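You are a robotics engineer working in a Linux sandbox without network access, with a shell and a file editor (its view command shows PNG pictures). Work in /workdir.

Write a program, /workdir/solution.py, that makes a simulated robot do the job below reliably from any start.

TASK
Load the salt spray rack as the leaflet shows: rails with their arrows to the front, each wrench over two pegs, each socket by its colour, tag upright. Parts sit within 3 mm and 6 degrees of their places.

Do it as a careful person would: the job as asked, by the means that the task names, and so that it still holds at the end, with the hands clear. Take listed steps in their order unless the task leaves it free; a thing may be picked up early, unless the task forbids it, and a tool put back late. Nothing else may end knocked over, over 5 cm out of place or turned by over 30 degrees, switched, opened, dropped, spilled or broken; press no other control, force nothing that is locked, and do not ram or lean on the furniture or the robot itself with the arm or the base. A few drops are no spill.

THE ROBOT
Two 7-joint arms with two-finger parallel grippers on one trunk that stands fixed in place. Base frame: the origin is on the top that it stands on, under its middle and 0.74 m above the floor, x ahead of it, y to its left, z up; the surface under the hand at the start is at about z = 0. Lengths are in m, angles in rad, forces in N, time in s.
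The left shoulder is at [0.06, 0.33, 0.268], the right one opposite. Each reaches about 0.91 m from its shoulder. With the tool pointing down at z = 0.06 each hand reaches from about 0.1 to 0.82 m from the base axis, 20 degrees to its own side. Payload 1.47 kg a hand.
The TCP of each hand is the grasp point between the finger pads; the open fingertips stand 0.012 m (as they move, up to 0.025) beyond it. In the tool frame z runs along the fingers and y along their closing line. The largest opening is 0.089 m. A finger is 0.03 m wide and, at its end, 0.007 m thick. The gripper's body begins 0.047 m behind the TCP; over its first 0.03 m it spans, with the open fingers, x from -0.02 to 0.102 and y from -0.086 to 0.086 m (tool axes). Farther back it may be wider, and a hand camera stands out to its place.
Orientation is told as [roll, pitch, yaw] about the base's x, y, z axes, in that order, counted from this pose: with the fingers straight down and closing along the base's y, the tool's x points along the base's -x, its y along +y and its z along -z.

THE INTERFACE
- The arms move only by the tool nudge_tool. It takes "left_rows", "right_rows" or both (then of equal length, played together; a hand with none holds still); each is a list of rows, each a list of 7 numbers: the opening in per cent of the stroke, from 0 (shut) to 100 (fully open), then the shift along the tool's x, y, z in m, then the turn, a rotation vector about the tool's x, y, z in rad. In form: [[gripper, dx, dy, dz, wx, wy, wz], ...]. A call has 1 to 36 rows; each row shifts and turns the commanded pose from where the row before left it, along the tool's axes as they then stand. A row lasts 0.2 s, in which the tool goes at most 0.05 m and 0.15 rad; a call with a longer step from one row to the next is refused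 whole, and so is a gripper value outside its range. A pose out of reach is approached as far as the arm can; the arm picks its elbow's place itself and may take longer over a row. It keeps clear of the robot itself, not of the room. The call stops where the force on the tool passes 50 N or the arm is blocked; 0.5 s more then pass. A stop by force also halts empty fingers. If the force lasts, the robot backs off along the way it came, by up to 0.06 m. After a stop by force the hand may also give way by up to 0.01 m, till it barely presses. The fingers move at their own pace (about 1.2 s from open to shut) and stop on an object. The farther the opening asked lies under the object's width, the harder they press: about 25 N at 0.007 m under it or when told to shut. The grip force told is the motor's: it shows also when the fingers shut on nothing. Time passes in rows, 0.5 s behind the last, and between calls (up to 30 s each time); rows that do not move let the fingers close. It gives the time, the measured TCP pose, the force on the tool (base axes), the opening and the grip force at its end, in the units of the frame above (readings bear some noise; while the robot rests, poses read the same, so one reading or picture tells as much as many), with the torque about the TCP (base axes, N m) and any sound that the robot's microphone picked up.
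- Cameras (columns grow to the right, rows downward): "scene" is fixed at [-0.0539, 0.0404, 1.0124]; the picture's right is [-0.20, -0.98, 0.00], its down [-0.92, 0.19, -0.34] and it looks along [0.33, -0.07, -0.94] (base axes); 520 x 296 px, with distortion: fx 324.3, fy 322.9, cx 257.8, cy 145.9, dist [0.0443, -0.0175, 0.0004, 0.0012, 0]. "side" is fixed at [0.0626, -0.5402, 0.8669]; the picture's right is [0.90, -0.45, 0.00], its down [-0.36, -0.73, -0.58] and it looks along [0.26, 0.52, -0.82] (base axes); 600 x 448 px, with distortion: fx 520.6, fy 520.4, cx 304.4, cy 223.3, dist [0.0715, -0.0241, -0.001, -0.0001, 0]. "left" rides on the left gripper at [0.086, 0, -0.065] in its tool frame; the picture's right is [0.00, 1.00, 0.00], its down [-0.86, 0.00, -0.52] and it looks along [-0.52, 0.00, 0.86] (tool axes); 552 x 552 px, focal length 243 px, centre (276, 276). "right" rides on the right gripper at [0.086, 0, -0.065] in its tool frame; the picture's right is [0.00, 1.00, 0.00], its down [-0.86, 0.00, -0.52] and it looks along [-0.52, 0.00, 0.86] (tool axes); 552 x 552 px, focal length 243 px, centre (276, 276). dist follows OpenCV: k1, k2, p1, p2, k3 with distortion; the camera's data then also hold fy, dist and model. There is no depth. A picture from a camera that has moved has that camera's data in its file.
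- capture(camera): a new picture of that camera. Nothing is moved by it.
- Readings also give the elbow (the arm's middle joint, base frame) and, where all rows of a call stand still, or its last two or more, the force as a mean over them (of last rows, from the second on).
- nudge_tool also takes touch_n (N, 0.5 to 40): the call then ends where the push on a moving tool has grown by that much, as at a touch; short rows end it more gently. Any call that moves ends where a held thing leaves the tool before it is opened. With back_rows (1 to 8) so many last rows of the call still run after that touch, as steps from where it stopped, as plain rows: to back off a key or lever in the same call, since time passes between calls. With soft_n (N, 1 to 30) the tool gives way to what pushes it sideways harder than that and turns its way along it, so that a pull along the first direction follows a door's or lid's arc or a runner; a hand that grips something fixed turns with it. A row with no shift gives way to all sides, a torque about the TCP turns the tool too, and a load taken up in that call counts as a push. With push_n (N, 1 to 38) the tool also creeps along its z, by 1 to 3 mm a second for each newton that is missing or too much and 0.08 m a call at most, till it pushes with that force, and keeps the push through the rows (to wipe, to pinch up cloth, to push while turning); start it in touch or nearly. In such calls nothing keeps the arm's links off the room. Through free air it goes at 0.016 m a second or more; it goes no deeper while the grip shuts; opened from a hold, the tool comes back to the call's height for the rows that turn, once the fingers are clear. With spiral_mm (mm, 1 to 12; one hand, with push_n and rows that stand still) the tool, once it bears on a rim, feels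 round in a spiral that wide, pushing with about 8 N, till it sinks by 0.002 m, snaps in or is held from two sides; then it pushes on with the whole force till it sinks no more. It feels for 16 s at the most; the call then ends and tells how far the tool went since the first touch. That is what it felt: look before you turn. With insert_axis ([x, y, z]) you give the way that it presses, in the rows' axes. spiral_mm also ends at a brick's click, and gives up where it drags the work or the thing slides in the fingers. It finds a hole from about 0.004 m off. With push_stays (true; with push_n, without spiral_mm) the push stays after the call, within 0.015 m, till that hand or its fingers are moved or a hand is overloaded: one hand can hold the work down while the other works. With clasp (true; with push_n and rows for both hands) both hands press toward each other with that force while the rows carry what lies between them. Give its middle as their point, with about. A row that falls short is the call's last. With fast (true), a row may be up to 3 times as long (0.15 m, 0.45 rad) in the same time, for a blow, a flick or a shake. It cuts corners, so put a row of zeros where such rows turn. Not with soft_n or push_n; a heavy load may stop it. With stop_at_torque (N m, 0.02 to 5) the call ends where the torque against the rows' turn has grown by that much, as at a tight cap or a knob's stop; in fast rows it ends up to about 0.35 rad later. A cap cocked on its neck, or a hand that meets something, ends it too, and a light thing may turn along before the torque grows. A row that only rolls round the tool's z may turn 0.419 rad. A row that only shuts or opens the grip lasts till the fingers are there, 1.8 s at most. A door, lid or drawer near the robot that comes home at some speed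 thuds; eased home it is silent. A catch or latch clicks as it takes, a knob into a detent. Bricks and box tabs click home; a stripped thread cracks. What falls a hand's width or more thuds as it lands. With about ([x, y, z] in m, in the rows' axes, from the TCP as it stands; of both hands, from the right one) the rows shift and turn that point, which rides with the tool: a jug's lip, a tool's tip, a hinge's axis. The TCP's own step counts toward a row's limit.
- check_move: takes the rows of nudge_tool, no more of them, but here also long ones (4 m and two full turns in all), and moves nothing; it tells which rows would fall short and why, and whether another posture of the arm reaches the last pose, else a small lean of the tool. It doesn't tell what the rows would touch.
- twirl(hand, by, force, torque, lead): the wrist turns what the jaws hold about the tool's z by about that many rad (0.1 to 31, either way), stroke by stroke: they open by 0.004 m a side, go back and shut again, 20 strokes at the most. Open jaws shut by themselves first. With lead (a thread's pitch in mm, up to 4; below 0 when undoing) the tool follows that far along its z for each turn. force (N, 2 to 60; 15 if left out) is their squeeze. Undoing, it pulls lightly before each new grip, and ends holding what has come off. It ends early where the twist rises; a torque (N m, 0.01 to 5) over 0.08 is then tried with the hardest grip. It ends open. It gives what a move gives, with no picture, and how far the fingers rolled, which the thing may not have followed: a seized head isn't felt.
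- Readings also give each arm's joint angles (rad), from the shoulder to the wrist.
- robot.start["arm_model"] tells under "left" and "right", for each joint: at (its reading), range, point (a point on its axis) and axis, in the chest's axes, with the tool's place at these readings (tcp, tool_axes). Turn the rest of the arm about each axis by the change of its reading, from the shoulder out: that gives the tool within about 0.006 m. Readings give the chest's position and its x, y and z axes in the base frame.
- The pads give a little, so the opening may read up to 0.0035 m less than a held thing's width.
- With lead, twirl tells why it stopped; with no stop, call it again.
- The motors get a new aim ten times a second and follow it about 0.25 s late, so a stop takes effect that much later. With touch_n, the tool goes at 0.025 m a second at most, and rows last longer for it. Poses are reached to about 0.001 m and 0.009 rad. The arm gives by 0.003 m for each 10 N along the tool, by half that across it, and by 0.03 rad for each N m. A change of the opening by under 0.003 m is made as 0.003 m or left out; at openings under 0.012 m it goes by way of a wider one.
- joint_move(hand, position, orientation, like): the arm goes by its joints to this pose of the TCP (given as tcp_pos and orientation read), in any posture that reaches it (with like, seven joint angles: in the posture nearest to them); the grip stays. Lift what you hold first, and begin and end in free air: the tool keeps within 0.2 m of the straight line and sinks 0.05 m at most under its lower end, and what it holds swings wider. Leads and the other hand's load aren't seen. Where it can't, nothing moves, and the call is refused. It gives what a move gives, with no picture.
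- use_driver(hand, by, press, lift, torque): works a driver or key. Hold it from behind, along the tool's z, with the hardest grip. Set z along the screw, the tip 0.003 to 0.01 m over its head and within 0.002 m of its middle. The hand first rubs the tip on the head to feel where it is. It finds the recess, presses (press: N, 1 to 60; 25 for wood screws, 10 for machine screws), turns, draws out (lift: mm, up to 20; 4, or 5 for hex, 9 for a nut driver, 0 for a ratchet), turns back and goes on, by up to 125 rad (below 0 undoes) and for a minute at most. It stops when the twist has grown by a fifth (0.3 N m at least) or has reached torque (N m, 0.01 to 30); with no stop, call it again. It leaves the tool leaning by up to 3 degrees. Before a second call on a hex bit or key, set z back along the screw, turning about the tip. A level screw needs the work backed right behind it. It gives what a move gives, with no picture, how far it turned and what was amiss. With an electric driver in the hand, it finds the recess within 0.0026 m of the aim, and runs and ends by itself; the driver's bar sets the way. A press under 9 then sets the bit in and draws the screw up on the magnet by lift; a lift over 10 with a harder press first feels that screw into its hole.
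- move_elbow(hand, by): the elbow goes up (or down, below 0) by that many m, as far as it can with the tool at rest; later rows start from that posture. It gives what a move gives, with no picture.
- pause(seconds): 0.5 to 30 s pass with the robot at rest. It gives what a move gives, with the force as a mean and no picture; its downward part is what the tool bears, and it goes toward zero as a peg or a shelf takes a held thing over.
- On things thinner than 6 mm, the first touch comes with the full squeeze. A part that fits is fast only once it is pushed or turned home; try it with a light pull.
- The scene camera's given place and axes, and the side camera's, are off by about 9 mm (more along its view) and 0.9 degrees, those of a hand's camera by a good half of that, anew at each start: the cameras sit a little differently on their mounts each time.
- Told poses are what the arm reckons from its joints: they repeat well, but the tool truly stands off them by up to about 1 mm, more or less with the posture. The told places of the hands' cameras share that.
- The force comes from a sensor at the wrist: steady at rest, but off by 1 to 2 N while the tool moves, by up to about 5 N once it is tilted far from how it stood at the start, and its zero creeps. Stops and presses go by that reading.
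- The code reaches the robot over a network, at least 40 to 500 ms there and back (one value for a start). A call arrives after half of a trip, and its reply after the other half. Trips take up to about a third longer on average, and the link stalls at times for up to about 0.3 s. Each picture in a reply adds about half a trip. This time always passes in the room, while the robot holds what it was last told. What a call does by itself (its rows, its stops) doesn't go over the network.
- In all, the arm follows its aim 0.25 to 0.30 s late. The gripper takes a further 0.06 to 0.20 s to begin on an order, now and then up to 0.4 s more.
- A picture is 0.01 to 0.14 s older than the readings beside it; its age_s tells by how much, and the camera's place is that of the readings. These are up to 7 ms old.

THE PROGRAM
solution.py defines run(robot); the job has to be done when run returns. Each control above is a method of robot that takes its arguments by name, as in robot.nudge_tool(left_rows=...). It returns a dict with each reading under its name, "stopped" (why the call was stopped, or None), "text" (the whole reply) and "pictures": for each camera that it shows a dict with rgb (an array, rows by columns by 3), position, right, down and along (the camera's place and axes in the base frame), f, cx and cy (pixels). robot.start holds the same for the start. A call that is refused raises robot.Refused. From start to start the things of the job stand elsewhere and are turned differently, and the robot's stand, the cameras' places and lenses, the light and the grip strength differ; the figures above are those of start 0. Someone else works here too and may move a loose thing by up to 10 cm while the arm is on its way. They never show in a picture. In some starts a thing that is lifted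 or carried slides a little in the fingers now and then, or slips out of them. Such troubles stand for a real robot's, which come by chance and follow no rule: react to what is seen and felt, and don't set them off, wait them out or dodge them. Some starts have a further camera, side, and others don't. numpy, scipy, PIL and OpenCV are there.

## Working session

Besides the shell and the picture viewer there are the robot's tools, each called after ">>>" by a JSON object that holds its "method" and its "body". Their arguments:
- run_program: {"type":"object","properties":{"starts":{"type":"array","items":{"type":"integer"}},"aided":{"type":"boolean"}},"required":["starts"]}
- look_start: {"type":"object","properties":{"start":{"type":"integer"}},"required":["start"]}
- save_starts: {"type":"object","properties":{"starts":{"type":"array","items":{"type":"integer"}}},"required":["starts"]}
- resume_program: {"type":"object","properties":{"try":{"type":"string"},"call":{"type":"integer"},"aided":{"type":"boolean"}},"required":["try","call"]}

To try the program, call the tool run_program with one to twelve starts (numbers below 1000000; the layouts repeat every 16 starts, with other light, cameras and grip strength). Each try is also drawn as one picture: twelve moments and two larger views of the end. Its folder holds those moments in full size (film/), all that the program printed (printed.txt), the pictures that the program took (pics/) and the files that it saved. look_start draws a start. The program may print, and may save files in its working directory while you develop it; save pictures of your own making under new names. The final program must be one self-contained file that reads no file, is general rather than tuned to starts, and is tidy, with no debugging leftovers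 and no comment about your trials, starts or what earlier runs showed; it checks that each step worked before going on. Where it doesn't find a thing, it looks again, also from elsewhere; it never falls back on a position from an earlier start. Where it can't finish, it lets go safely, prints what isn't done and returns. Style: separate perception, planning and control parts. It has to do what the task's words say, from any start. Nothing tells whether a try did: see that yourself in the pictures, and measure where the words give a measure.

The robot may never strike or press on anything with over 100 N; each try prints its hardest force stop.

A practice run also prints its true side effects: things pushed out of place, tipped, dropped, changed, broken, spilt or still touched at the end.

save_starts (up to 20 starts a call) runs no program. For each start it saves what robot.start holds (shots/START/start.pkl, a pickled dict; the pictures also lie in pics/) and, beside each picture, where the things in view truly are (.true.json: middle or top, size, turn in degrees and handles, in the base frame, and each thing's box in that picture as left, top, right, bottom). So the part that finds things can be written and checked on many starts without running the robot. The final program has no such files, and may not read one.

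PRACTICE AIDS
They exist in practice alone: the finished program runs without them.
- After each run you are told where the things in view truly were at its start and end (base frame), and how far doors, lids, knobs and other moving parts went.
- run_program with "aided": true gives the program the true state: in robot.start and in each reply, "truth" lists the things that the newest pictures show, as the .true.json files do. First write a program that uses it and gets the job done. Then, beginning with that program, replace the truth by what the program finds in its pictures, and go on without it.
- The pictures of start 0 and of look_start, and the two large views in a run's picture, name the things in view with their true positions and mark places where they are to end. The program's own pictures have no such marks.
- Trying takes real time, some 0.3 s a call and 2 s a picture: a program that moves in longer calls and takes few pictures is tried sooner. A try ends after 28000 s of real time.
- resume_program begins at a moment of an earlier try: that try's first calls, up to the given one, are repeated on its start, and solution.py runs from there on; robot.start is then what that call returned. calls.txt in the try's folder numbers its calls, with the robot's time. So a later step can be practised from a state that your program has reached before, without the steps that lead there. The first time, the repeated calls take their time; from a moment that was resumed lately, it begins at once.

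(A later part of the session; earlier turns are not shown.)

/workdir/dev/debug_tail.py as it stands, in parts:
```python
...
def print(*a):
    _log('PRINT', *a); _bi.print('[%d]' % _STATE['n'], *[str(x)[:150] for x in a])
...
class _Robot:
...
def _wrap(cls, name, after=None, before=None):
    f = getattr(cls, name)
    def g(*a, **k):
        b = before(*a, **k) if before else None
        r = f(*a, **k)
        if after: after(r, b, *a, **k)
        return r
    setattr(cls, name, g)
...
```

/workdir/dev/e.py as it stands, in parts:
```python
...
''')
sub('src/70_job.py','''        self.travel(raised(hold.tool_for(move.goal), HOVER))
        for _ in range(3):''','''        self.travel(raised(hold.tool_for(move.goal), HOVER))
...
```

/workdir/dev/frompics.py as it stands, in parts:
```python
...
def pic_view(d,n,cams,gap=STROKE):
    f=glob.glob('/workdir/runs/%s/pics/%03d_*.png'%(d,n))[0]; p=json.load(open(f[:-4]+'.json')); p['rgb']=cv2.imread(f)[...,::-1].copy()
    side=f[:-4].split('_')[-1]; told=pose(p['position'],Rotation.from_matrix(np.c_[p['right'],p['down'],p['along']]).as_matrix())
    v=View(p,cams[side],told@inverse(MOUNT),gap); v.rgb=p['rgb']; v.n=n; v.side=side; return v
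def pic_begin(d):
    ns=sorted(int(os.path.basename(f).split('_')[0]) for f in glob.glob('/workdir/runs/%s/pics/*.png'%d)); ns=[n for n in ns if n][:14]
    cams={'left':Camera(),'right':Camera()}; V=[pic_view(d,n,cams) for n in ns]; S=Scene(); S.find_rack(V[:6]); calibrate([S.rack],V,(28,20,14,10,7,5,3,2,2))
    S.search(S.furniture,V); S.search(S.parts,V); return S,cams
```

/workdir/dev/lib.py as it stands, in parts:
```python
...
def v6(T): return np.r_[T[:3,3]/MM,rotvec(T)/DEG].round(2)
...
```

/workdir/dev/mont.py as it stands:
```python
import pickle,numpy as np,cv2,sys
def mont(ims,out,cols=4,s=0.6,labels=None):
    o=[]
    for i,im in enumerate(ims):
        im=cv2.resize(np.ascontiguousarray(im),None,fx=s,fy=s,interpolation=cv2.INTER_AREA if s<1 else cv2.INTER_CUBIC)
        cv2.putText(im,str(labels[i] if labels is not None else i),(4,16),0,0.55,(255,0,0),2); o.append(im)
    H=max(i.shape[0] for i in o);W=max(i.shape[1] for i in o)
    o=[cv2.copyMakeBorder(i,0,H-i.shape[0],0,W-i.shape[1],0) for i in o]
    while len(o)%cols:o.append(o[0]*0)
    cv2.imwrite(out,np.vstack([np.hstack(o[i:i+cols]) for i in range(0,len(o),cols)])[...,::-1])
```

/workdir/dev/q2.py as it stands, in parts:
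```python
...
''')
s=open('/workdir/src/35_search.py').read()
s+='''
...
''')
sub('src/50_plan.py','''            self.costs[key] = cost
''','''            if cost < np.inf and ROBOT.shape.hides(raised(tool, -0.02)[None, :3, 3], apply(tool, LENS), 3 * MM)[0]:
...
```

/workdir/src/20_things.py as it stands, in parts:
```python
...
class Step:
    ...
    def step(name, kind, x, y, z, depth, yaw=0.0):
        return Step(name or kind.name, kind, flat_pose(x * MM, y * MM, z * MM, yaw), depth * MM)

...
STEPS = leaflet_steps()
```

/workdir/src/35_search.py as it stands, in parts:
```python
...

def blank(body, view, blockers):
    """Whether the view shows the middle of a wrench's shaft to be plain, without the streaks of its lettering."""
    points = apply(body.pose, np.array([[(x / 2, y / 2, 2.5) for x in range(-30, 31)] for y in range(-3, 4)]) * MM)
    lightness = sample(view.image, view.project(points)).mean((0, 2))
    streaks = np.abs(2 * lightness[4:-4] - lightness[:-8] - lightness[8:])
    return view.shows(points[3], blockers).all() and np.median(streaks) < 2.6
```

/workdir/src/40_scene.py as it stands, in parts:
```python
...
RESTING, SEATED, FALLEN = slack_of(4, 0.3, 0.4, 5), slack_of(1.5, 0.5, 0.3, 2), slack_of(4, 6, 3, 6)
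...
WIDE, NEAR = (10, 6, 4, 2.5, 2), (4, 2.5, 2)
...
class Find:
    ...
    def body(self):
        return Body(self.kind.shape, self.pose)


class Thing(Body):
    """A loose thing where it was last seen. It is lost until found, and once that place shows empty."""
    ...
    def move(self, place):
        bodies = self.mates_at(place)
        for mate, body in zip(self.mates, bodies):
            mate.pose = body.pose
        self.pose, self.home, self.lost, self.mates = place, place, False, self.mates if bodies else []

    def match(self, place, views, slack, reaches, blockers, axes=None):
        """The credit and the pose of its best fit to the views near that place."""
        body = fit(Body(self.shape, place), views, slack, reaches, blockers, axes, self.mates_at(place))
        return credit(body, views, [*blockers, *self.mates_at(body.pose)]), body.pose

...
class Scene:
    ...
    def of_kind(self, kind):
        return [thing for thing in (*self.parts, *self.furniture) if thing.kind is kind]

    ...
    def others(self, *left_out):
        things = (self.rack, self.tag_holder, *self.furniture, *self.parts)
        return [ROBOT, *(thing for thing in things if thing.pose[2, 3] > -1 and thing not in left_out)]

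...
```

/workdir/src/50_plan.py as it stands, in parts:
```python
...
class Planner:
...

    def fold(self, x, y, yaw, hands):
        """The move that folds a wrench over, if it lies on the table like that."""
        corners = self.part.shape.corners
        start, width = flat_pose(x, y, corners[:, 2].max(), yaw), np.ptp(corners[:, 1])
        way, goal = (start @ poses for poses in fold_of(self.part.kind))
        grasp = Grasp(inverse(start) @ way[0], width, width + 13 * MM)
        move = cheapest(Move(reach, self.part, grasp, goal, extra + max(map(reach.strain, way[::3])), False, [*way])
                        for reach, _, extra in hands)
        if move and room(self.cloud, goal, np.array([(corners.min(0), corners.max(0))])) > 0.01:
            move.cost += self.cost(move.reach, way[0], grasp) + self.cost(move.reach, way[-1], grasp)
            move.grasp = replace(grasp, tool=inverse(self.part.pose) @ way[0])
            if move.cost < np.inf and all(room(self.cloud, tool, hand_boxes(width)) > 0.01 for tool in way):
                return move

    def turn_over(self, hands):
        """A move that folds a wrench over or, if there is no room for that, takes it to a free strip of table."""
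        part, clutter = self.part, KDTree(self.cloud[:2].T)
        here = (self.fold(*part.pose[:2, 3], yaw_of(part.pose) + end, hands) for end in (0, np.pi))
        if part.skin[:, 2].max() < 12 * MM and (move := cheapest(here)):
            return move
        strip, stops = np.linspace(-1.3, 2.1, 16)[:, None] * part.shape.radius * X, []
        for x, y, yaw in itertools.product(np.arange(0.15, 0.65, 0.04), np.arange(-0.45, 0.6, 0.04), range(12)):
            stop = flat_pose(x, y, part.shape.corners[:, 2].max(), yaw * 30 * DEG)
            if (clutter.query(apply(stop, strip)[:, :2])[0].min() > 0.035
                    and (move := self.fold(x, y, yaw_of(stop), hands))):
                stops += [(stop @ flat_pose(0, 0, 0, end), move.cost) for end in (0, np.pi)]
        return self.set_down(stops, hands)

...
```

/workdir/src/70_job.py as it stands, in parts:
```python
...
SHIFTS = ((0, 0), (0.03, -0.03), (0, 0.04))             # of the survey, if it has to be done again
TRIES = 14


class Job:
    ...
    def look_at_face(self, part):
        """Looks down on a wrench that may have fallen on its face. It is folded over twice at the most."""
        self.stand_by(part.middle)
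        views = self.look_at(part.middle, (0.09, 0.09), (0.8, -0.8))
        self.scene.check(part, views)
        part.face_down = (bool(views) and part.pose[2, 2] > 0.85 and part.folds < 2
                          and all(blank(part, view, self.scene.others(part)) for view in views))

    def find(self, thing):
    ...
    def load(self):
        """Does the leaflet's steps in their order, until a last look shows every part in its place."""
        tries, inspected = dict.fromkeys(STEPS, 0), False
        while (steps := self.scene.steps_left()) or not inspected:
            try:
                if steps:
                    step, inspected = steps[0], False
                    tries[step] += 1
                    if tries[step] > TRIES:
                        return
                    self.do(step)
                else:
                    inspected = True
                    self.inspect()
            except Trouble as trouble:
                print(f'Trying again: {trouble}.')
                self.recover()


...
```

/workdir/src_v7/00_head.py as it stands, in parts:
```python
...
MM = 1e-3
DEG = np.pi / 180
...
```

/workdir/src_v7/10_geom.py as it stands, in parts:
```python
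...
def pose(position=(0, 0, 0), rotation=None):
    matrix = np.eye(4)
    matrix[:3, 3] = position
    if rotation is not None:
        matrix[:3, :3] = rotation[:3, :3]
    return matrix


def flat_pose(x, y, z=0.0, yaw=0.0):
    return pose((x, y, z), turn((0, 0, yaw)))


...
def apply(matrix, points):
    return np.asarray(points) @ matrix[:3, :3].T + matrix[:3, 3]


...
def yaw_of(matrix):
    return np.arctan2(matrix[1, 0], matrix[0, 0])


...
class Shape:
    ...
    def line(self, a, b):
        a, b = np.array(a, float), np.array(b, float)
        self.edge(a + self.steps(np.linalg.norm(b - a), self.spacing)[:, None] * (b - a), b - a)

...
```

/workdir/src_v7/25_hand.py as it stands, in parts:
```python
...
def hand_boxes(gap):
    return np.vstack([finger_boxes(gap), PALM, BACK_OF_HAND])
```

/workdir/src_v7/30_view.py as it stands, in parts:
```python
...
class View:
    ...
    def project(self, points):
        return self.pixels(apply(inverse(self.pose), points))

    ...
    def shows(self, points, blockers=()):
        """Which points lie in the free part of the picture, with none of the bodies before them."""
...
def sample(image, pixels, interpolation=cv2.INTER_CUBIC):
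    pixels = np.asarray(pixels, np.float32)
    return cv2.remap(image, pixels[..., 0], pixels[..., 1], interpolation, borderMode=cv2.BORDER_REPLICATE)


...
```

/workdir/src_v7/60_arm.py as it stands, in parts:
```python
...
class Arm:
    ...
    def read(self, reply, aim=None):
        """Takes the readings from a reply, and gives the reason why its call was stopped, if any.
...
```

View /workdir/v/a.png

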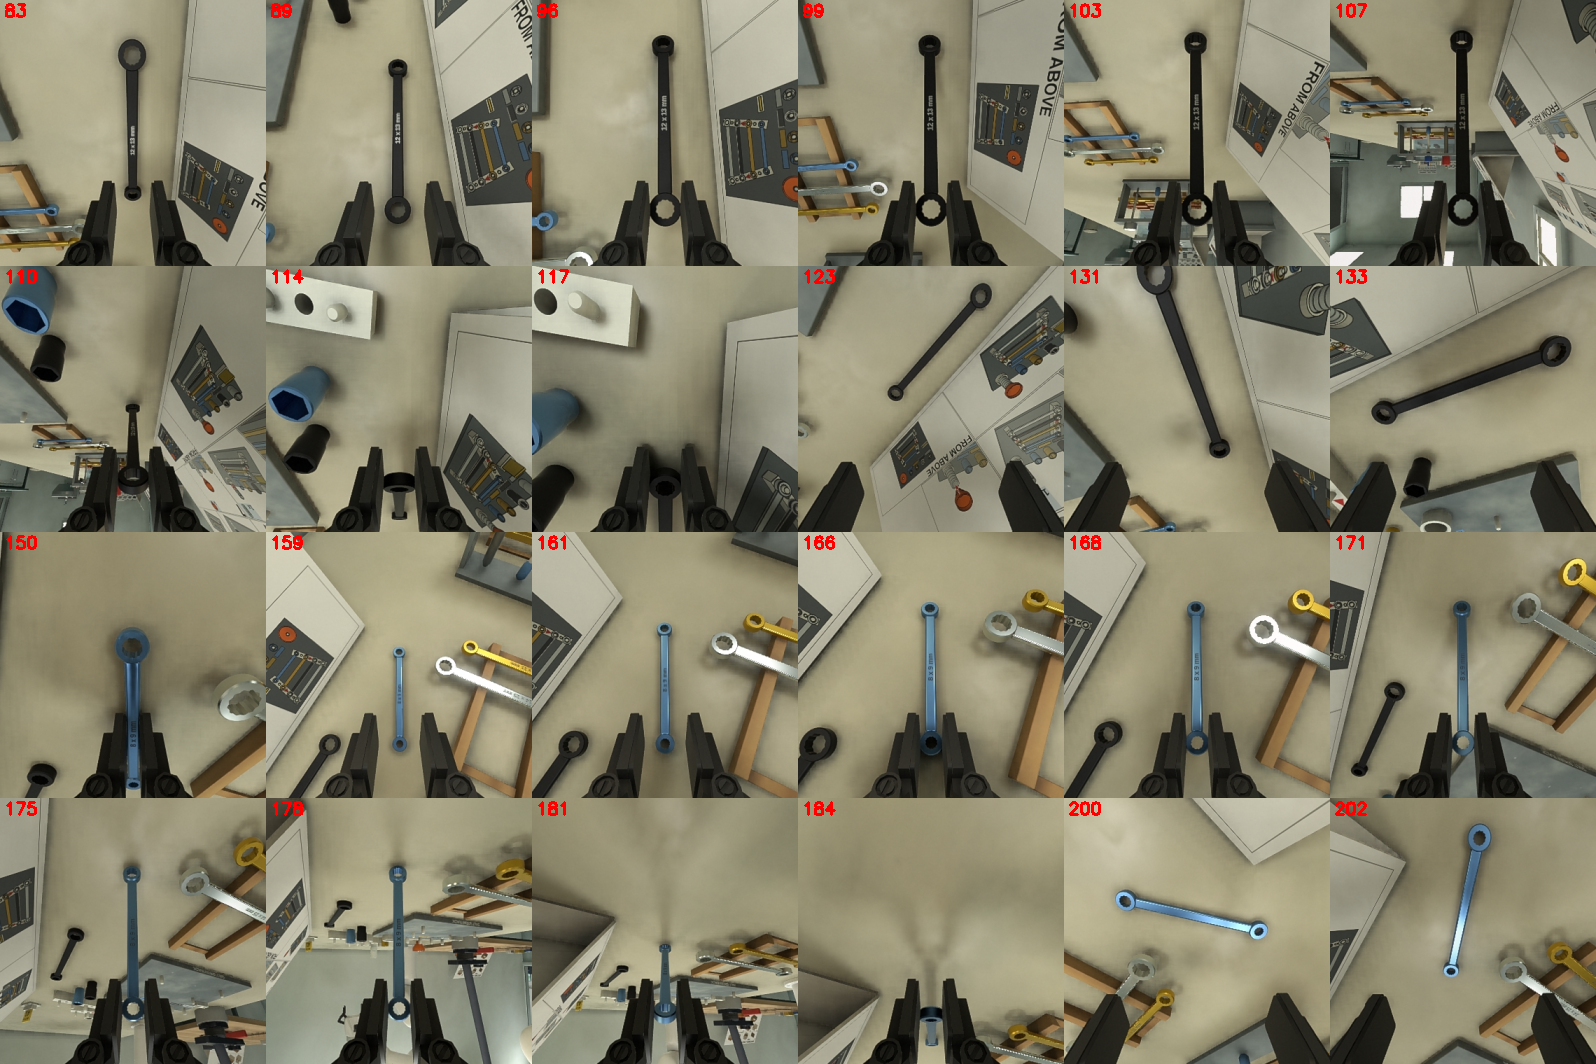

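```bash
cd /workdir; export OMP_NUM_THREADS=1; ls dev; cat dev/lib.py | head -60; cat dev/frompics.py | head -60
python3 - <<'E'
import cv2,numpy as np
ims=[]
for n in (131,133,200,202):
    im=cv2.imread('/workdir/runs/032_start133/pics/%03d_right.png'%n)[60:440,86:466]
    ims.append(cv2.resize(im,None,fx=2,fy=2,interpolation=cv2.INTER_CUBIC))
cv2.imwrite('/workdir/v/a.png',np.hstack(ims[2:]))
E
```

```text
a.py
cal.pkl
cal.py
cal2.py
cal3.py
cal4.py
cal5.py
cal6.py
cal95.py
cases
cases.py
cmd.py
col.py
cv.py
debug_tail.py
det.py
e.py
e1.py
e2.py
e3.py
e4.py
e5.py
e6.py
ed.py
ends027.txt
ends028.txt
final_meas.py
flips.py
fold1.py
fold_pl.py
frompics.py
h.py
inject.py
inject2.py
inject3.py
kin0.py
lf.py
lf2.py
lib.py
m_all.py
m_base.py
m_leaf.py
m_ring.py
m_wr.py
meas.py
mk.py
mont.py
mot.py
o1.txt
o2.txt
ortho.py
ov.py
p2.py
par_all.pkl
par_base.pkl
par_wr.pkl
pl.py
pr.py
pr2.py
pr3.py
prA.pkl
prB.pkl
probeD.pkl
probeF.pkl
probe_tail.py
pv.py
q.py
q2.py
replay.py
replay2.py
rk.py
rp.py
sc.py
scene0.pkl
scene1.pkl
scene10.pkl
scene11.pkl
scene12.pkl
scene13.pkl
scene14.pkl
scene2.pkl
scene3.pkl
scene4.pkl
scene5.pkl
scene6.pkl
scene7.pkl
scene8.pkl
scene9.pkl
snap.py
st.py
st2.py
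story.sh
sv.py
sv2.py
t1.py
t10.py
t11.py
t12.py
t2.py
t3.py
t4.py
t5.py
t9.py
tagfaces.py
wrA.pkl
wrB.pkl
wrC.pkl
wrD.pkl
wrE.pkl
wrF.pkl
wr_ev.py
wr_ev2.py
wr_ev3.py
wr_one.py
wr_print.py
wr_rows.pkl
wr_set.py
import sys,pickle,glob,time,os; sys.path.insert(0,'/workdir/dev')
for _f in sorted(glob.glob('/workdir/src/*.py')): exec(compile(open(_f).read(),_f,'exec'))
from mont import mont
np.set_printoptions(precision=3,suppress=True,linewidth=170)
SURVEYS=sorted(glob.glob('/workdir/runs/01[01]_*/V.pkl'),key=lambda f:int(f.split('start')[1].split('/')[0])%16)
def truth_of(V):
    T={}
    for p in V:
        for t in p['truth'] or []: T[(t['name'],tuple(t['centre']))]=t
    return list(T.values())
def true_pose(t):
    z=0
    if 'wrench' in t['name'] and 'ring' in t['name']: z=0.0165
    if t['name']=='batch tag': z=0.006
    return flat_pose(*t['centre'][:2],z,t['yaw']*DEG)
def load(f):
    V=pickle.load(open(f,'rb')); cams={'left':Camera(),'right':Camera()}
    views=[View(p,cams[p['side']],p['tool'],p['gap']) for p in V]
    for v,p in zip(views,V): v.rgb=p['rgb']; v.tag=p['tag']; v.side=p['side']
    return views,cams,truth_of(V)
def overlay(view,bodies,z=2,box=None,blockers=None,mask=False):
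    im=np.clip(view.rgb if hasattr(view,'rgb') else view.image,0,255).astype('u1').copy()
    if mask: im[view.free==0]=im[view.free==0]//2+(0,0,100)
    im=cv2.resize(im,None,fx=z,fy=z,interpolation=cv2.INTER_CUBIC); U=[]
    for b in bodies:
        m=Match(b,view,2,[o for o in (blockers if blockers is not None else bodies) if o is not b])
        if not m.size: continue
        uv=(view.project(m.points)+.5)*z-.5; U.append(uv)
        s=(m.strength*np.exp(-0.5*(m.offsets/0.9)**2)).max(1)
        for u,g in zip(uv,s): cv2.circle(im,(int(u[0]*16),int(u[1]*16)),12,(0,255,0) if g>0.4 else (255,0,255),-1,cv2.LINE_AA,4)
    if box=='auto' and U:
        U=np.vstack(U); a=np.maximum(U.min(0)-25,0).astype(int); b=(U.max(0)+25).astype(int); return im[a[1]:b[1],a[0]:b[0]]
    if box is not None and box!='auto': return im[box[1]*z:box[3]*z,box[0]*z:box[2]*z]
    return im
def v6(T): return np.r_[T[:3,3]/MM,rotvec(T)/DEG].round(2)
def loadcal(f):
    views,cams,T=load(f); c,b=pickle.load(open('/workdir/dev/cal.pkl','rb'))[f]
    for k in cams: cams[k].correction=c[k]
    for v in views: v.mask_hand()
    return views,cams,T,b
def load_run(d):
    """records of a debug run, with rgb attached to the captures"""
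    d=d if d.startswith('/') else '/workdir/runs/'+d
    R=pickle.load(open(d+'/rec.pkl','rb')); files=sorted((f for f in glob.glob(d+'/pics/*.png') if not os.path.basename(f).startswith('000')),key=lambda f:int(os.path.basename(f).split('_')[0]))
    caps=[r for r in R if r[0]=='capture']
    for r,f in zip(caps,files):
        p=r[2]['pictures'][r[1]['camera']]; p['file']=f
    return R
def rgb_of(R,n):
    p=R[n][2]['pictures'][R[n][1]['camera']]
    if 'rgb' not in p: p['rgb']=cv2.imread(p['file'])[...,::-1].copy()
    return p['rgb']
def crops(R,ns,out,box=(150,170,400,420),s=2,cols=2):
    mont([rgb_of(R,n)[box[1]:box[3],box[0]:box[2]] for n in ns],out,cols,s,ns)
_RUNS={}
def load_case(name):
    C=pickle.load(open('/workdir/dev/cases/%s.pkl'%name,'rb'))
    if C['run'] not in _RUNS: _RUNS[C['run']]=load_run(C['run'])
    R=_RUNS[C['run']]; S=Scene(); T=[S.rack,S.tag_holder]+S.furniture+S.parts
    for t,p,l,m in zip(T,C['poses'],C['lost'],C['mates']): t.pose,t.lost,t.mates=p,l,[T[k] for k in m]
"""views of a clean run, from its pictures"""
from lib import *
import json
R0=load_run('026_start110'); n0=[n for n,r in enumerate(R0) if r[0]=='capture'][0]; r=R0[n0-1][2]; p=R0[n0][2]['pictures']['left']
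_tool=pose(r['left_tcp_pos'],Rotation.from_euler('xyz',r['left_orientation']).as_matrix()@DOWN)
MOUNT=inverse(_tool)@pose(p['position'],np.c_[p['right'],p['down'],p['along']])
def pic_view(d,n,cams,gap=STROKE):
    f=glob.glob('/workdir/runs/%s/pics/%03d_*.png'%(d,n))[0]; p=json.load(open(f[:-4]+'.json')); p['rgb']=cv2.imread(f)[...,::-1].copy()
    side=f[:-4].split('_')[-1]; told=pose(p['position'],Rotation.from_matrix(np.c_[p['right'],p['down'],p['along']]).as_matrix())
    v=View(p,cams[side],told@inverse(MOUNT),gap); v.rgb=p['rgb']; v.n=n; v.side=side; return v
def pic_begin(d):
    ns=sorted(int(os.path.basename(f).split('_')[0]) for f in glob.glob('/workdir/runs/%s/pics/*.png'%d)); ns=[n for n in ns if n][:14]
    cams={'left':Camera(),'right':Camera()}; V=[pic_view(d,n,cams) for n in ns]; S=Scene(); S.find_rack(V[:6]); calibrate([S.rack],V,(28,20,14,10,7,5,3,2,2))
    S.search(S.furniture,V); S.search(S.parts,V); return S,cams
```

View /workdir/v/a.png

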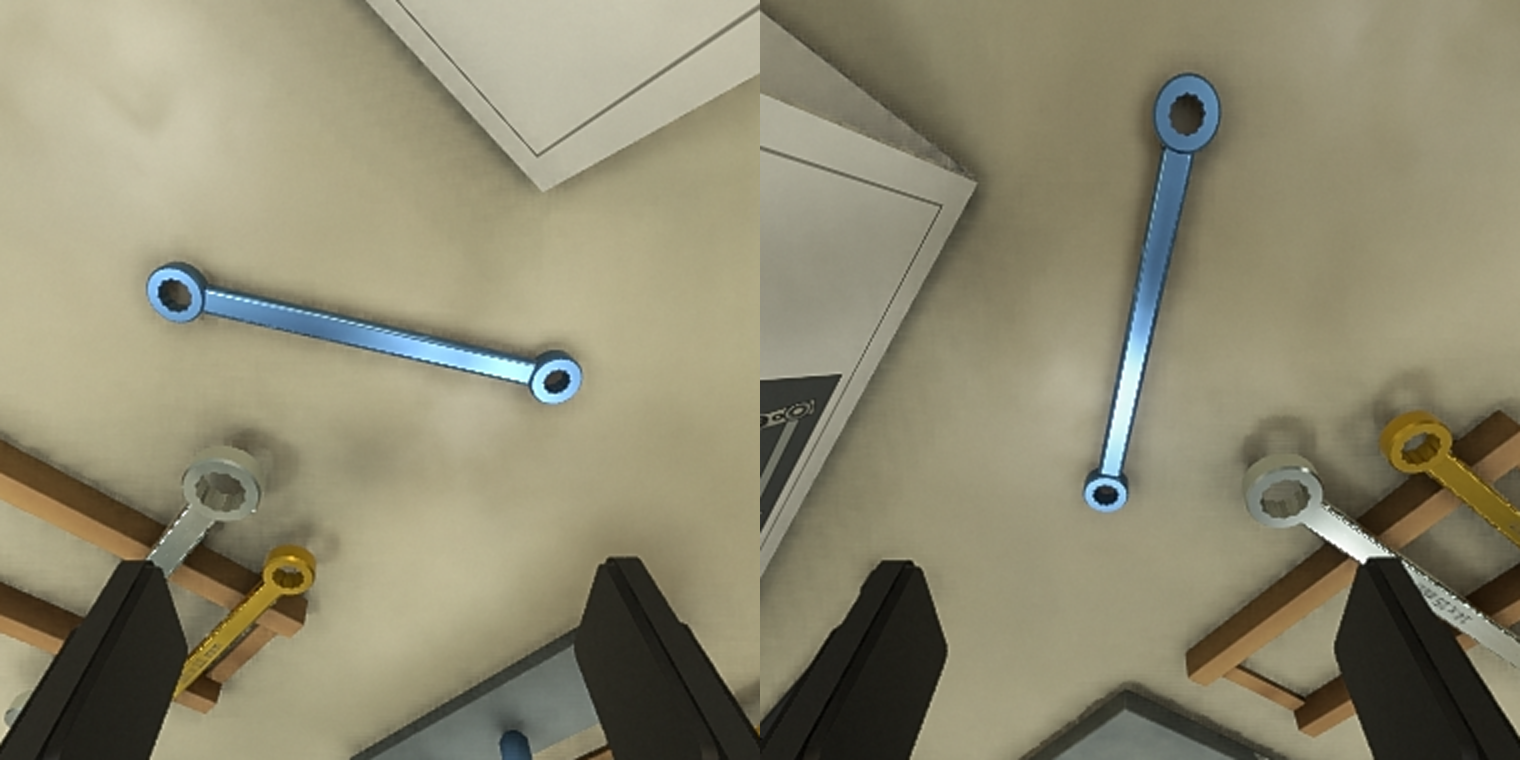

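```bash
cd /workdir/dev; export OMP_NUM_THREADS=1; cat wr_print.py | head -60; sed -n 60,90p lib.py; grep -n "class View" -A45 ../src/30_view.py
```

```text
from frompics import *
D={}
for f in 'ABCDEF': D.update(pickle.load(open('wr%s.pkl'%f,'rb')))
KINDS={s.kind.name:s.kind for s in STEPS}; out=[]
XS=np.arange(-50,50.1,0.5); YS=np.arange(-4,4.1,0.5)
for (d,name),e in sorted(D.items()):
    if len(e['near'])<3 or name.split()[0] not in sys.argv[2:]: continue
    cams={k:Camera(c,list(t)) for k,(c,t) in e['cams'].items()}
    w=WRENCHES[name.split()[0]][4]
    v=pic_view(d,e['near'][0][0],cams,(w+13)*MM); s,P=Thing(KINDS[name]).match(e['pose'],[v],RESTING,NEAR,[])
    if s<0.4: continue
    pts=apply(P,np.array([[(x,y,2.5) for x in XS] for y in YS])*MM)
    out.append((d,name,sample(v.image,v.project(pts)),v.shows(pts[8]),v.noise))
pickle.dump(out,open(sys.argv[1],'wb'))
    for t,p,l,m in zip(T,C['poses'],C['lost'],C['mates']): t.pose,t.lost,t.mates=p,l,[T[k] for k in m]
    cams={k:Camera(c,list(t)) for k,(c,t) in C['cams'].items()}; views=[]
    for n,side,tool,gap in C['views']:
        rgb=rgb_of(R,n); v=View(R[n][2]['pictures'][side],cams[side],tool,float(gap)); v.rgb=rgb; v.n=n; views.append(v)
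    return S,views,C['area']
def case_scene(name,after=False):
    """scene of a case with homes; after=True: as the run's search left it"""
    C=pickle.load(open('/workdir/dev/cases/%s.pkl'%name,'rb')); S=Scene(); T=[S.rack,S.tag_holder]+S.furniture+S.parts
    for t,p,l,m,h in zip(T,C['poses'],C['lost'],C['mates'],C.get('homes',C['poses'])): t.pose,t.lost,t.mates,t.home=p,l,[T[k] for k in m],h
    was=[t for t in T if t.lost]
    if after:
        for t,(p,l,f) in zip(T,C['after']):
            if t.lost and not l: t.fallen=True
            t.pose,t.lost,t.slack=p,l,FALLEN if f else RESTING
    return S,C,was
def load_case(name,after=False):
    S,C,was=case_scene(name,after)
    if C['run'] not in _RUNS: _RUNS.clear(); _RUNS[C['run']]=load_run(C['run'])
    R=_RUNS[C['run']]; S.was=was
    cams={k:Camera(c,list(t)) for k,(c,t) in C['cams'].items()}; views=[]
    for n,side,tool,gap in C['views']:
        rgb=rgb_of(R,n); v=View(R[n][2]['pictures'][side],cams[side],tool,float(gap)); v.rgb=rgb; v.n=n; views.append(v)
    return S,views,C['area']
def case_names(pat='0*'):
    return sorted((os.path.basename(f)[:-4] for f in glob.glob('/workdir/dev/cases/%s.pkl'%pat)),key=lambda s:(s.rsplit('_',1)[0],int(s.rsplit('_',1)[1])))
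35:class View:
36-    """One picture of a hand camera."""
37-
38-    def __init__(self, picture, camera, tool, gap):
39-        self.camera, self.tool, self.gap = camera, tool, gap
40-        axes = np.c_[picture['right'], picture['down'], picture['along']]
41-        self.told = pose(picture['position'], Rotation.from_matrix(axes).as_matrix())
42-        self.focal, self.centre = picture['f'], np.array([picture['cx'], picture['cy']]) - 0.5
43-        self.image = cv2.GaussianBlur(np.asarray(picture['rgb'], np.float32), (0, 0), 0.7)
44-        self.mask_hand()
45-        steps = np.linalg.norm(self.image[:, 1:] - self.image[:, :-1], axis=2)
46-        self.noise = np.median(steps[self.free[:, 1:] > 0]) + 0.3
47-        self.paints = {}
48-        tones = tones_of(self.image[self.free > 0][::7])
49-        self.dull = tones[(np.abs(tones[:, 0] - 0.15) < 0.25) & (tones[:, 2] > 4.2)]
50-        if self.eye[2] > 0.3 and len(self.dull):
51-            table = np.abs(self.dull[:, 0] - np.percentile(self.dull[:, 0], 72)) < 0.04
52-            camera.tints.append(np.median(self.dull[table, :2], axis=0))
53-
54-    @property
55-    def pose(self):
56-        return self.told @ self.camera.correction
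57-
58-    @property
59-    def eye(self):
60-        return self.pose[:3, 3]
61-
62-    def paint(self, colour):
63-        """How well each pixel has that paint's colour, from 0 to 255.
64-
65-        Tones count from the table's, which is the warmest of the large dull surfaces.
66-        """
67-        if colour not in self.paints:
68-            tint = np.median(self.camera.tints, axis=0)
69-            table = np.abs(self.dull[:, 0] - tint[0]) < 0.04
70-            lightness = np.median(self.dull[table, 2]) if table.sum() > 500 else np.log(185)
71-            warmth, green, light = np.moveaxis(tones_of(self.image) - np.float32([*tint, lightness]), -1, 0)
72-            warmths, hues, lights = PAINTS[colour]
73-            self.paints[colour] = np.uint8(255 * within(warmth, *warmths, lambda bound: 0.03 + 0.3 * abs(bound))
74-                                           * within(green / np.maximum(warmth, 0.25), *hues, lambda bound: 0.1)
75-                                           * within(light, *lights, lambda bound: 0.15))
76-        return self.paints[colour]
77-
78-    def pixels(self, local):
79-        """Projects points given in the camera's frame."""
80-        return local[..., :2] / np.maximum(local[..., 2:], 1e-3) * self.focal + self.centre
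```

```bash
cd /workdir/dev; export OMP_NUM_THREADS=1; cat > bl.py <<'E'
from frompics import *
d='032_start133'
S,cams=pic_begin(d)
K={s.kind.name:s.kind for s in STEPS}
for name,P,ns in (('black wrench',flat_pose(.512,-.117,.004,-90*DEG),(123,125,128,131,133)),('blue wrench',flat_pose(.506,-.351,.004,120*DEG),(193,195,198,200,202))):
    V=[pic_view(d,n,cams) for n in ns]
    s,P=Thing(K[name]).match(P,V,RESTING,NEAR,[]); print(name,s,v6(P))
    for v in V:
        pts=apply(P,np.array([[(x/2,y/2,2.5) for x in range(-30,31)] for y in range(-3,4)])*MM)
        L=sample(v.image,v.project(pts)).mean((0,2)); st=np.abs(2*L[4:-4]-L[:-8]-L[8:])
        print(v.n,v.shows(pts[3],[]).all(),'med %.2f'%np.median(st),'noise %.2f'%v.noise,'px/mm %.2f'%(v.focal*MM/np.linalg.norm(P[:3,3]-v.eye)), L[::4].round())
E
python3 bl.py
```

```text
black wrench 0.7696118443625414 [ 511.87 -116.55    4.48   -0.22   -0.02  -90.28]
123 True med 0.46 noise 1.29 px/mm 1.02 [39. 40. 40. 40. 40. 40. 40. 40. 40. 39. 38. 39. 38. 38. 38. 37.]
125 True med 0.53 noise 1.44 px/mm 1.00 [48. 47. 47. 47. 47. 46. 46. 46. 45. 45. 44. 44. 43. 42. 42. 43.]
128 True med 0.38 noise 1.27 px/mm 1.00 [44. 43. 44. 45. 44. 44. 44. 43. 43. 43. 43. 42. 42. 42. 42. 42.]
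131 True med 0.52 noise 1.29 px/mm 1.57 [42. 43. 43. 43. 44. 44. 44. 44. 44. 44. 44. 44. 44. 44. 45. 45.]
133 True med 0.62 noise 1.12 px/mm 1.57 [31. 31. 31. 30. 30. 30. 29. 29. 28. 27. 27. 27. 28. 27. 27. 27.]
blue wrench 0.7889521134103668 [ 505.82 -351.25    3.86    0.     -0.25  119.53]
193 True med 0.66 noise 1.21 px/mm 1.00 [122. 121. 122. 125. 125. 125. 125. 126. 127. 129. 130. 131. 132. 134. 136. 137.]
195 True med 0.54 noise 1.18 px/mm 1.02 [142. 142. 140. 140. 142. 142. 141. 141. 141. 141. 140. 141. 144. 144. 145. 146.]
198 True med 1.44 noise 1.31 px/mm 0.98 [146. 145. 143. 142. 142. 141. 139. 139. 136. 135. 135. 132. 132. 132. 129. 129.]
200 True med 0.86 noise 1.07 px/mm 1.56 [207. 201. 197. 192. 185. 178. 172. 167. 159. 151. 145. 138. 131. 126. 123. 120.]
202 True med 2.67 noise 1.13 px/mm 1.56 [122. 129. 141. 155. 163. 168. 177. 192. 204. 213. 221. 228. 234. 237. 238. 239.]
```

```bash
cd /workdir/dev; export OMP_NUM_THREADS=1; cat > bl2.py <<'E'
import pickle,numpy as np
from scipy.ndimage import gaussian_filter1d as g
D=pickle.load(open('prA.pkl','rb'))+pickle.load(open('prB.pkl','rb'))
XS=np.arange(-50,50.1,0.5)
def m2(L): return np.median(np.abs(2*L[4:-4]-L[:-8]-L[8:]))
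def m4(L): 
    s=2*L[4:-4]-L[:-8]-L[8:]; return np.median(np.abs(s-g(s,3,mode='nearest')))
def m3(L): return np.median(np.abs(2*L[3:-3]-L[:-6]-L[6:]))
for f in (m2,m3,m4):
  print(f.__name__)
  for c in ('blue','gold','black','silver'):
    P=[];N=[]
    for d,name,im,sh,noise in D:
        if not name.startswith(c): continue
        L=im[5:12].mean((0,2))
        mid=np.abs(XS)<=15
        if sh[mid].all(): P.append(f(L[mid]))
        for seg in ((XS>=-50)&(XS<=-22),(XS>=22)&(XS<=50)):
            if sh[seg].all(): N.append(f(L[seg]))
    print('  ',c,len(P),np.percentile(P,[0,5,10,25,50]).round(1),len(N),np.percentile(N,[50,90,95,100]).round(1) if N else '')
E
python3 bl2.py
```

```text
m2
   blue 49 [ 5.8  7.8  8.4 10.7 13.7] 98 [0.9 1.7 1.9 2.3]
   gold 49 [ 5.1  6.2  8.5 12.1 15.5] 98 [0.8 1.5 1.8 2.3]
   black 49 [32.3 36.8 39.3 42.9 49.4] 98 [0.7 1.4 1.5 2. ]
   silver 49 [2.2 3.  3.6 6.1 9.9] 98 [1.  1.6 1.9 2.4]
m3
   blue 49 [ 4.3  5.9  6.1  8.  11.1] 98 [0.7 1.5 1.7 2.2]
   gold 49 [ 3.7  4.9  6.2  9.3 12. ] 98 [0.6 1.4 1.6 2.1]
   black 49 [22.2 26.4 28.4 31.2 34.7] 98 [0.6 1.2 1.3 1.8]
   silver 49 [1.4 2.6 3.2 5.3 7. ] 98 [0.8 1.3 1.4 1.9]
m4
   blue 49 [ 4.4  6.1  6.7  8.4 10.8] 98 [0.6 1.3 1.5 1.9]
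   gold 49 [ 4.   5.3  6.4  9.5 12.5] 98 [0.6 1.2 1.4 1.9]
   black 49 [24.7 31.6 33.4 35.4 42.5] 98 [0.6 1.  1.2 1.6]
   silver 49 [1.9 2.6 2.9 5.1 7.8] 98 [0.6 1.1 1.3 1.7]
```

```bash
cd /workdir; cat dev/ed.py; python3 - <<'E'
import re
def sub(f,a,b):
    s=open('src/'+f).read(); assert s.count(a)==1,(f,a,s.count(a)); open('src/'+f,'w').write(s.replace(a,b))
sub('35_search.py','''def blank(body, view, blockers):
    """Whether the view shows the middle of a wrench's shaft to be plain, without the streaks of its lettering."""
    points = apply(body.pose, np.array([[(x / 2, y / 2, 2.5) for x in range(-30, 31)] for y in range(-3, 4)]) * MM)
    lightness = sample(view.image, view.project(points)).mean((0, 2))
    streaks = np.abs(2 * lightness[4:-4] - lightness[:-8] - lightness[8:])
    return view.shows(points[3], blockers).all() and np.median(streaks) < 2.6
''','''def blank(body, views, blockers):
    """Whether the views show the middle of a wrench's shaft to be plain, without the streaks of its lettering."""
    points = apply(body.pose, np.array([[(x / 2, y / 2, 2.5) for x in range(-30, 31)] for y in range(-3, 4)]) * MM)
    lines = [sample(view.image, view.project(points)).mean((0, 2))
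             for view in views if view.shows(points[3], blockers).all()]
    streaks = [np.median(np.abs(2 * line[4:-4] - line[:-8] - line[8:])) for line in lines]
    return bool(streaks) and np.mean(streaks) < 2.6
''')
sub('70_job.py','''        part.face_down = (bool(views) and part.pose[2, 2] > 0.85 and part.folds < 2
                          and all(blank(part, view, self.scene.others(part)) for view in views))
''','''        part.face_down = part.pose[2, 2] > 0.85 and part.folds < 2 and blank(part, views, self.scene.others(part))
''')
sub('70_job.py','TRIES = 14\n','TRIES, FOLDING_TRIES = 16, 10                           # for one step; and how many may go on turning a wrench over\n')
sub('70_job.py','''                    if tries[step] > TRIES:
                        return
''','''                    if tries[step] > TRIES:
                        return
                    for part in self.scene.of_kind(step.kind):
                        part.face_down &= tries[step] <= FOLDING_TRIES
''')
sub('50_plan.py','''    def fold(self, x, y, yaw, hands):
        """The move that folds a wrench over, if it lies on the table like that."""''','''    def fold(self, x, y, yaw, hands, margin):
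        """The move that folds a wrench over, if it lies on the table like that."""''')
sub('50_plan.py','''np.array([(corners.min(0), corners.max(0))])) > 0.01:
            move.cost +=''','''np.array([(corners.min(0), corners.max(0))])) > margin:
            move.cost +=''')
sub('50_plan.py','hand_boxes(width)) > 0.01 for tool in way)','hand_boxes(width)) > margin for tool in way)')
sub('50_plan.py','yaw_of(part.pose) + end, hands) for end','yaw_of(part.pose) + end, hands, 0.008) for end')
sub('50_plan.py','self.fold(x, y, yaw_of(stop), hands))','self.fold(x, y, yaw_of(stop), hands, 0.014))')
E
grep -n "face_down" src/*; cat dev/fold_pl.py
cat > dev/fold2.py <<'E'


# ---- all four wrenches are first folded onto their faces; the program has to notice and turn them back
def _flag(r, b, s):
    for p in s.scene.parts: p.face_down = p.kind.lettered
_wrap(Job, 'begin', _flag)
_wrap(Job, 'look_at_face', lambda r, b, s, p: print('face', p.kind.name, 'down' if p.face_down else 'up', 'folds', p.folds, 'lost' if p.lost else (p.middle / MM).round()))
E
./build.sh debug fold2.py
```

```text
def sub(p,a,b,n=1):
    p='/workdir/'+p; s=open(p).read(); assert s.count(a)>=1,(p,a); open(p,'w').write(s.replace(a,b) if n==0 else s.replace(a,b,n))
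def span(p,a,b,new):
    p='/workdir/'+p; s=open(p).read(); i=s.index(a); j=s.index(b,i+1) if b else len(s); open(p,'w').write(s[:i]+new+s[j:])
src/40_scene.py:65:        self.face_down = False          # whether it lies on its lettering
src/50_plan.py:264:        if self.part.face_down and (move := self.turn_over(hands)):
src/70_job.py:116:        part.face_down = part.pose[2, 2] > 0.85 and part.folds < 2 and blank(part, views, self.scene.others(part))
src/70_job.py:367:                        part.face_down &= tries[step] <= FOLDING_TRIES
from frompics import *
_sd=Planner.set_down
def sd(self,stops,hands): self.n=len(stops)//2; self.t=time.time(); return _sd(self,stops,hands)
Planner.set_down=sd
for d in sys.argv[1:]:
    f='cases/S_%s.pk'%d
    if not os.path.exists(f):
        S,cams=pic_begin(d); pickle.dump([(t.pose,t.lost) for t in (S.rack,S.tag_holder,*S.furniture,*S.parts)],open(f,'wb'))
    S=Scene()
    for t,(p,l) in zip((S.rack,S.tag_holder,*S.furniture,*S.parts),pickle.load(open(f,'rb'))): t.pose,t.lost=p,l
    hands=[(Reach(s),tool_pose((0.3,0.3*Reach(s).sign,0.3),0),0) for s in ('left','right')]
    for part,step in zip(S.parts[:2],STEPS): part.pose=S.goal(step)
    out=d[4:]
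    for k in (2,3,4,5):
        part=S.parts[k]
        if k in (2,5):
            t=time.time(); P=Planner(S,part); m=P.turn_over(hands); msg='NONE'
            t1=time.time()
            if m:
                part.pose=m.goal; f=Planner(S,part).turn_over(hands); msg='relay %.1f, %s'%(m.cost,f and '%s %.1f'%('fold' if f.fold else 'RELAY',f.cost))
            out+=' | %s %d stops %s %.0f+%.0f s'%(part.kind.name[:4],P.n,msg,P.t-t,t1-P.t)
        part.pose=S.goal(STEPS[k])
    print(out,flush=True)
2193 solution.py
```

>>> {"method": "run_program", "body": {"starts": [128,135,122]}}

```text
start 128: the program ran to its end; ended at 1587 s after 666 calls; force stops 0; side effects: none; picture: runs/033_start128/film.png
truly, at the start (base frame, m): rack base middle [0.229, -0.024, 0.017], turned -179.0 degrees; peg rail middle [0.336, 0.132, 0.018], turned -92.0 degrees; peg rail middle [0.341, 0.196, 0.018], turned -104.0 degrees; silver ring wrench middle [0.339, -0.339, 0.017], turned -2.0 degrees; silver test socket middle [0.055, 0.114, 0.019], turned -63.0 degrees; black ring wrench middle [0.342, -0.259, 0.017], turned -2.0 degrees; black test socket middle [0.227, 0.13, 0.019], turned -79.0 degrees; gold ring wrench middle [0.337, -0.379, 0.017], turned -2.0 degrees; gold test socket middle [0.148, 0.152, 0.019], turned -110.0 degrees; blue ring wrench middle [0.341, -0.299, 0.017], turned -2.0 degrees; blue test socket middle [0.197, 0.223, 0.019], turned -86.0 degrees; collector tube middle [-0.008, 0.149, 0.038], turned 13.0 degrees; fog funnel middle [0.176, 0.334, 0.023], turned -152.0 degrees; batch tag middle [0.4, 0.287, 0.029], turned -77.0 degrees; immersion heater middle [0.353, -0.5, 0.08], turned -90.0 degrees; wrench rest middle [0.34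, -0.319, 0.007], turned -92.0 degrees
truly, at the end (base frame, m): rack base middle [0.229, -0.024, 0.017], turned -179.0 degrees; peg rail middle [0.154, 0.011, 0.032], turned -164.0 degrees; peg rail middle [0.304, 0.012, 0.032], turned 165.0 degrees; silver ring wrench middle [0.23, 0.064, 0.041], turned -180.0 degrees; silver test socket middle [0.342, -0.109, 0.033], turned -60.0 degrees; black ring wrench middle [0.229, 0.029, 0.04], turned -180.0 degrees; black test socket middle [0.295, -0.108, 0.033], turned -57.0 degrees; gold ring wrench middle [0.23, -0.006, 0.04], turned -179.0 degrees; gold test socket middle [0.247, -0.109, 0.033], turned -120.0 degrees; blue ring wrench middle [0.23, -0.041, 0.04], turned -180.0 degrees; blue test socket middle [0.199, -0.109, 0.033], turned -67.0 degrees; collector tube middle [0.132, -0.103, 0.052], turned 71.0 degrees; fog funnel middle [0.131, -0.103, 0.096], turned -151.0 degrees; batch tag middle [0.343, -0.043, 0.037], turned 1.0 degrees; stem thermometer middle [0.237, -0.5, 0.069], turned -90.0 degrees; immersion heater middle [0.353, -0.5, 0.08], turned -90.0 degrees
[60] Trying again: the rail is no longer where it was.
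[136] face blue wrench down folds 1 [303. 590.   4.]
[162] face blue wrench up folds 2 [232. 591.   4.]
[233] face gold wrench down folds 1 [352. 240.   4.]
[280] face gold wrench up folds 2 [312. 590.   4.]
[295] Trying again: the part has slipped out of the left hand.
[309] face gold wrench up folds 2 [350. 103.   4.]
[343] Trying again: the part has slipped out of the left hand.
[357] face black wrench up folds 0 [230. 590.   4.]
[428] face silver wrench down folds 1 [368. 210.   5.]
[476] face silver wrench up folds 2 [328. 534.   5.]
[666] The rack is loaded.

start 135: the program ran to its end; ended at 1465 s after 615 calls; force stops 0; side effects: none; picture: runs/033_start135/film.png
truly, at the start (base frame, m): rack base middle [0.342, 0.012, 0.017], turned 175.0 degrees; peg rail middle [0.459, 0.192, 0.018], turned -86.0 degrees; peg rail middle [0.45, 0.24, 0.018], turned -90.0 degrees; silver ring wrench middle [0.295, -0.264, 0.017], turned -10.0 degrees; silver test socket middle [0.21, 0.197, 0.019], turned 123.0 degrees; black ring wrench middle [0.31, -0.186, 0.017], turned -10.0 degrees; black test socket middle [0.345, 0.196, 0.019], turned -98.0 degrees; gold ring wrench middle [0.288, -0.304, 0.017], turned -10.0 degrees; gold test socket middle [0.274, 0.213, 0.019], turned -60.0 degrees; blue ring wrench middle [0.303, -0.225, 0.017], turned -10.0 degrees; blue test socket middle [0.343, 0.252, 0.019], turned -87.0 degrees; collector tube middle [0.546, 0.416, 0.038], turned 129.0 degrees; fog funnel middle [0.55, 0.31, 0.023], turned -11.0 degrees; batch tag middle [0.463, 0.343, 0.029], turned -91.0 degrees; wrench rest middle [0.299, -0.245, 0.007], turned -100.0 degrees; immersion heater middle [0.453, -0.45, 0.08], turned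 -90.0 degrees
truly, at the end (base frame, m): rack base middle [0.342, 0.012, 0.017], turned 175.0 degrees; peg rail middle [0.421, 0.04, 0.032], turned 159.0 degrees; peg rail middle [0.271, 0.054, 0.032], turned -169.0 degrees; silver ring wrench middle [0.351, 0.099, 0.041], turned 175.0 degrees; silver test socket middle [0.445, -0.083, 0.033], turned 121.0 degrees; black ring wrench middle [0.348, 0.064, 0.04], turned 175.0 degrees; black test socket middle [0.399, -0.079, 0.033], turned -124.0 degrees; gold ring wrench middle [0.345, 0.029, 0.04], turned 175.0 degrees; gold test socket middle [0.351, -0.075, 0.033], turned -66.0 degrees; blue ring wrench middle [0.341, -0.006, 0.04], turned 175.0 degrees; blue test socket middle [0.304, -0.07, 0.033], turned -59.0 degrees; collector tube middle [0.238, -0.057, 0.052], turned 123.0 degrees; fog funnel middle [0.238, -0.058, 0.096], turned -17.0 degrees; batch tag middle [0.454, -0.019, 0.037], turned -5.0 degrees; stem thermometer middle [0.337, -0.45, 0.069], turned -90.0 degrees; air pipe middle [0.395, -0.45, 0.077], turned -90.0 degrees
[123] face blue wrench down folds 1 [383. 590.   4.]
[149] face blue wrench up folds 2 [308. 591.   4.]
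[220] face gold wrench down folds 1 [355. 589.   4.]
[249] face gold wrench up folds 2 [267. 590.   4.]
[318] face black wrench down folds 1 [365. 590.   5.]
[344] face black wrench up folds 2 [269. 590.   5.]
[413] face silver wrench down folds 1 [378. 590.   5.]
[442] face silver wrench up folds 2 [268. 590.   5.]
[615] The rack is loaded.

start 122: the program ran to its end; ended at 2687 s after 997 calls; force stops 0; side effects: none; picture: runs/033_start122/film.png
truly, at the start (base frame, m): rack base middle [0.293, 0.09, 0.017], turned -90.0 degrees; peg rail middle [0.4, 0.291, 0.018], turned -99.0 degrees; peg rail middle [0.471, 0.346, 0.018], turned -85.0 degrees; silver ring wrench middle [0.322, -0.183, 0.017], turned 8.0 degrees; silver test socket middle [0.139, 0.235, 0.019], turned 122.0 degrees; black ring wrench middle [0.311, -0.103, 0.017], turned 8.0 degrees; black test socket middle [0.284, 0.291, 0.019], turned -73.0 degrees; gold ring wrench middle [0.327, -0.222, 0.017], turned 8.0 degrees; gold test socket middle [0.222, 0.302, 0.019], turned 34.0 degrees; blue ring wrench middle [0.316, -0.143, 0.017], turned 8.0 degrees; blue test socket middle [0.265, 0.357, 0.019], turned -89.0 degrees; collector tube middle [0.338, 0.51, 0.038], turned 160.0 degrees; fog funnel middle [0.155, 0.468, 0.023], turned -14.0 degrees; batch tag middle [0.452, 0.43, 0.029], turned -92.0 degrees; leaflet middle [0.584, 0.082, 0.133], turned -90.0 degrees; tag holder middle [0.452, 0.43, 0.009], turned -92.0 degrees
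truly, at the end (base frame, m): rack base middle [0.293, 0.09, 0.017], turned -90.0 degrees; peg rail middle [0.258, 0.165, 0.032], turned -107.0 degrees; peg rail middle [0.257, 0.015, 0.032], turned -74.0 degrees; silver ring wrench middle [0.205, 0.09, 0.041], turned -90.0 degrees; silver test socket middle [0.378, 0.202, 0.033], turned 156.0 degrees; black ring wrench middle [0.241, 0.09, 0.04], turned -90.0 degrees; black test socket middle [0.379, 0.153, 0.033], turned -85.0 degrees; gold ring wrench middle [0.274, 0.089, 0.04], turned -90.0 degrees; gold test socket middle [0.378, 0.106, 0.033], turned 38.0 degrees; blue ring wrench middle [0.309, 0.089, 0.04], turned -91.0 degrees; blue test socket middle [0.378, 0.058, 0.033], turned -157.0 degrees; collector tube middle [0.37, -0.009, 0.052], turned 175.0 degrees; fog funnel middle [0.37, -0.01, 0.096], turned -15.0 degrees; batch tag middle [0.314, 0.202, 0.037], turned -89.0 degrees; stem thermometer middle [0.287, -0.35, 0.069], turned -90.0 degrees; air pipe middle [0.345, -0.35, 0.077], turned -90.0 degrees
[124] face blue wrench down folds 1 [343. 591.   4.]
[150] face blue wrench up folds 2 [272. 592.   4.]
[220] face gold wrench down folds 1 [355. 590.   4.]
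[255] Trying again: the part has slipped out of the left hand.
[266] face gold wrench up folds 2 [227. 588.   4.]
[277] Trying again: the part has slipped out of the left hand.
[291] face gold wrench up folds 2 [227. 589.   4.]
[304] Trying again: the part has slipped out of the left hand.
[318] face gold wrench up folds 2 [250. 570.   4.]
[385] face black wrench down folds 1 [328. 590.   4.]
[411] face black wrench up folds 2 [231. 590.   4.]
[471] Trying again: the part has slipped out of the left hand.
[482] face silver wrench up folds 1 [226. 589.   5.]
[494] Trying again: the part has slipped out of the left hand.
[508] face silver wrench up folds 1 lost
[529] face silver wrench up folds 1 lost
[529] Trying again: the silver wrench was not found.
[558] face silver wrench up folds 1 lost
[558] Trying again: the silver wrench was not found.
[587] face silver wrench up folds 1 lost
[587] Trying again: the silver wrench was not found.
[616] face silver wrench up folds 1 lost
[616] Trying again: the silver wrench was not found.
[627] face silver wrench up folds 1 lost
[649] face silver wrench up folds 1 lost
[649] Trying again: the silver wrench was not found.
[678] face silver wrench up folds 1 lost
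[678] Trying again: the silver wrench was not found.
[707] face silver wrench up folds 1 lost
[707] Trying again: the silver wrench was not found.
[736] face silver wrench up folds 1 lost
[736] Trying again: the silver wrench was not found.
[747] face silver wrench up folds 1 lost
[764] Trying again: the silver wrench was not found.
[795] face silver wrench up folds 1 lost
[795] Trying again: the silver wrench was not found.
[806] face silver wrench up folds 1 lost
[827] face silver wrench up folds 1 [288. 187.  36.]
[997] The rack is loaded.
```

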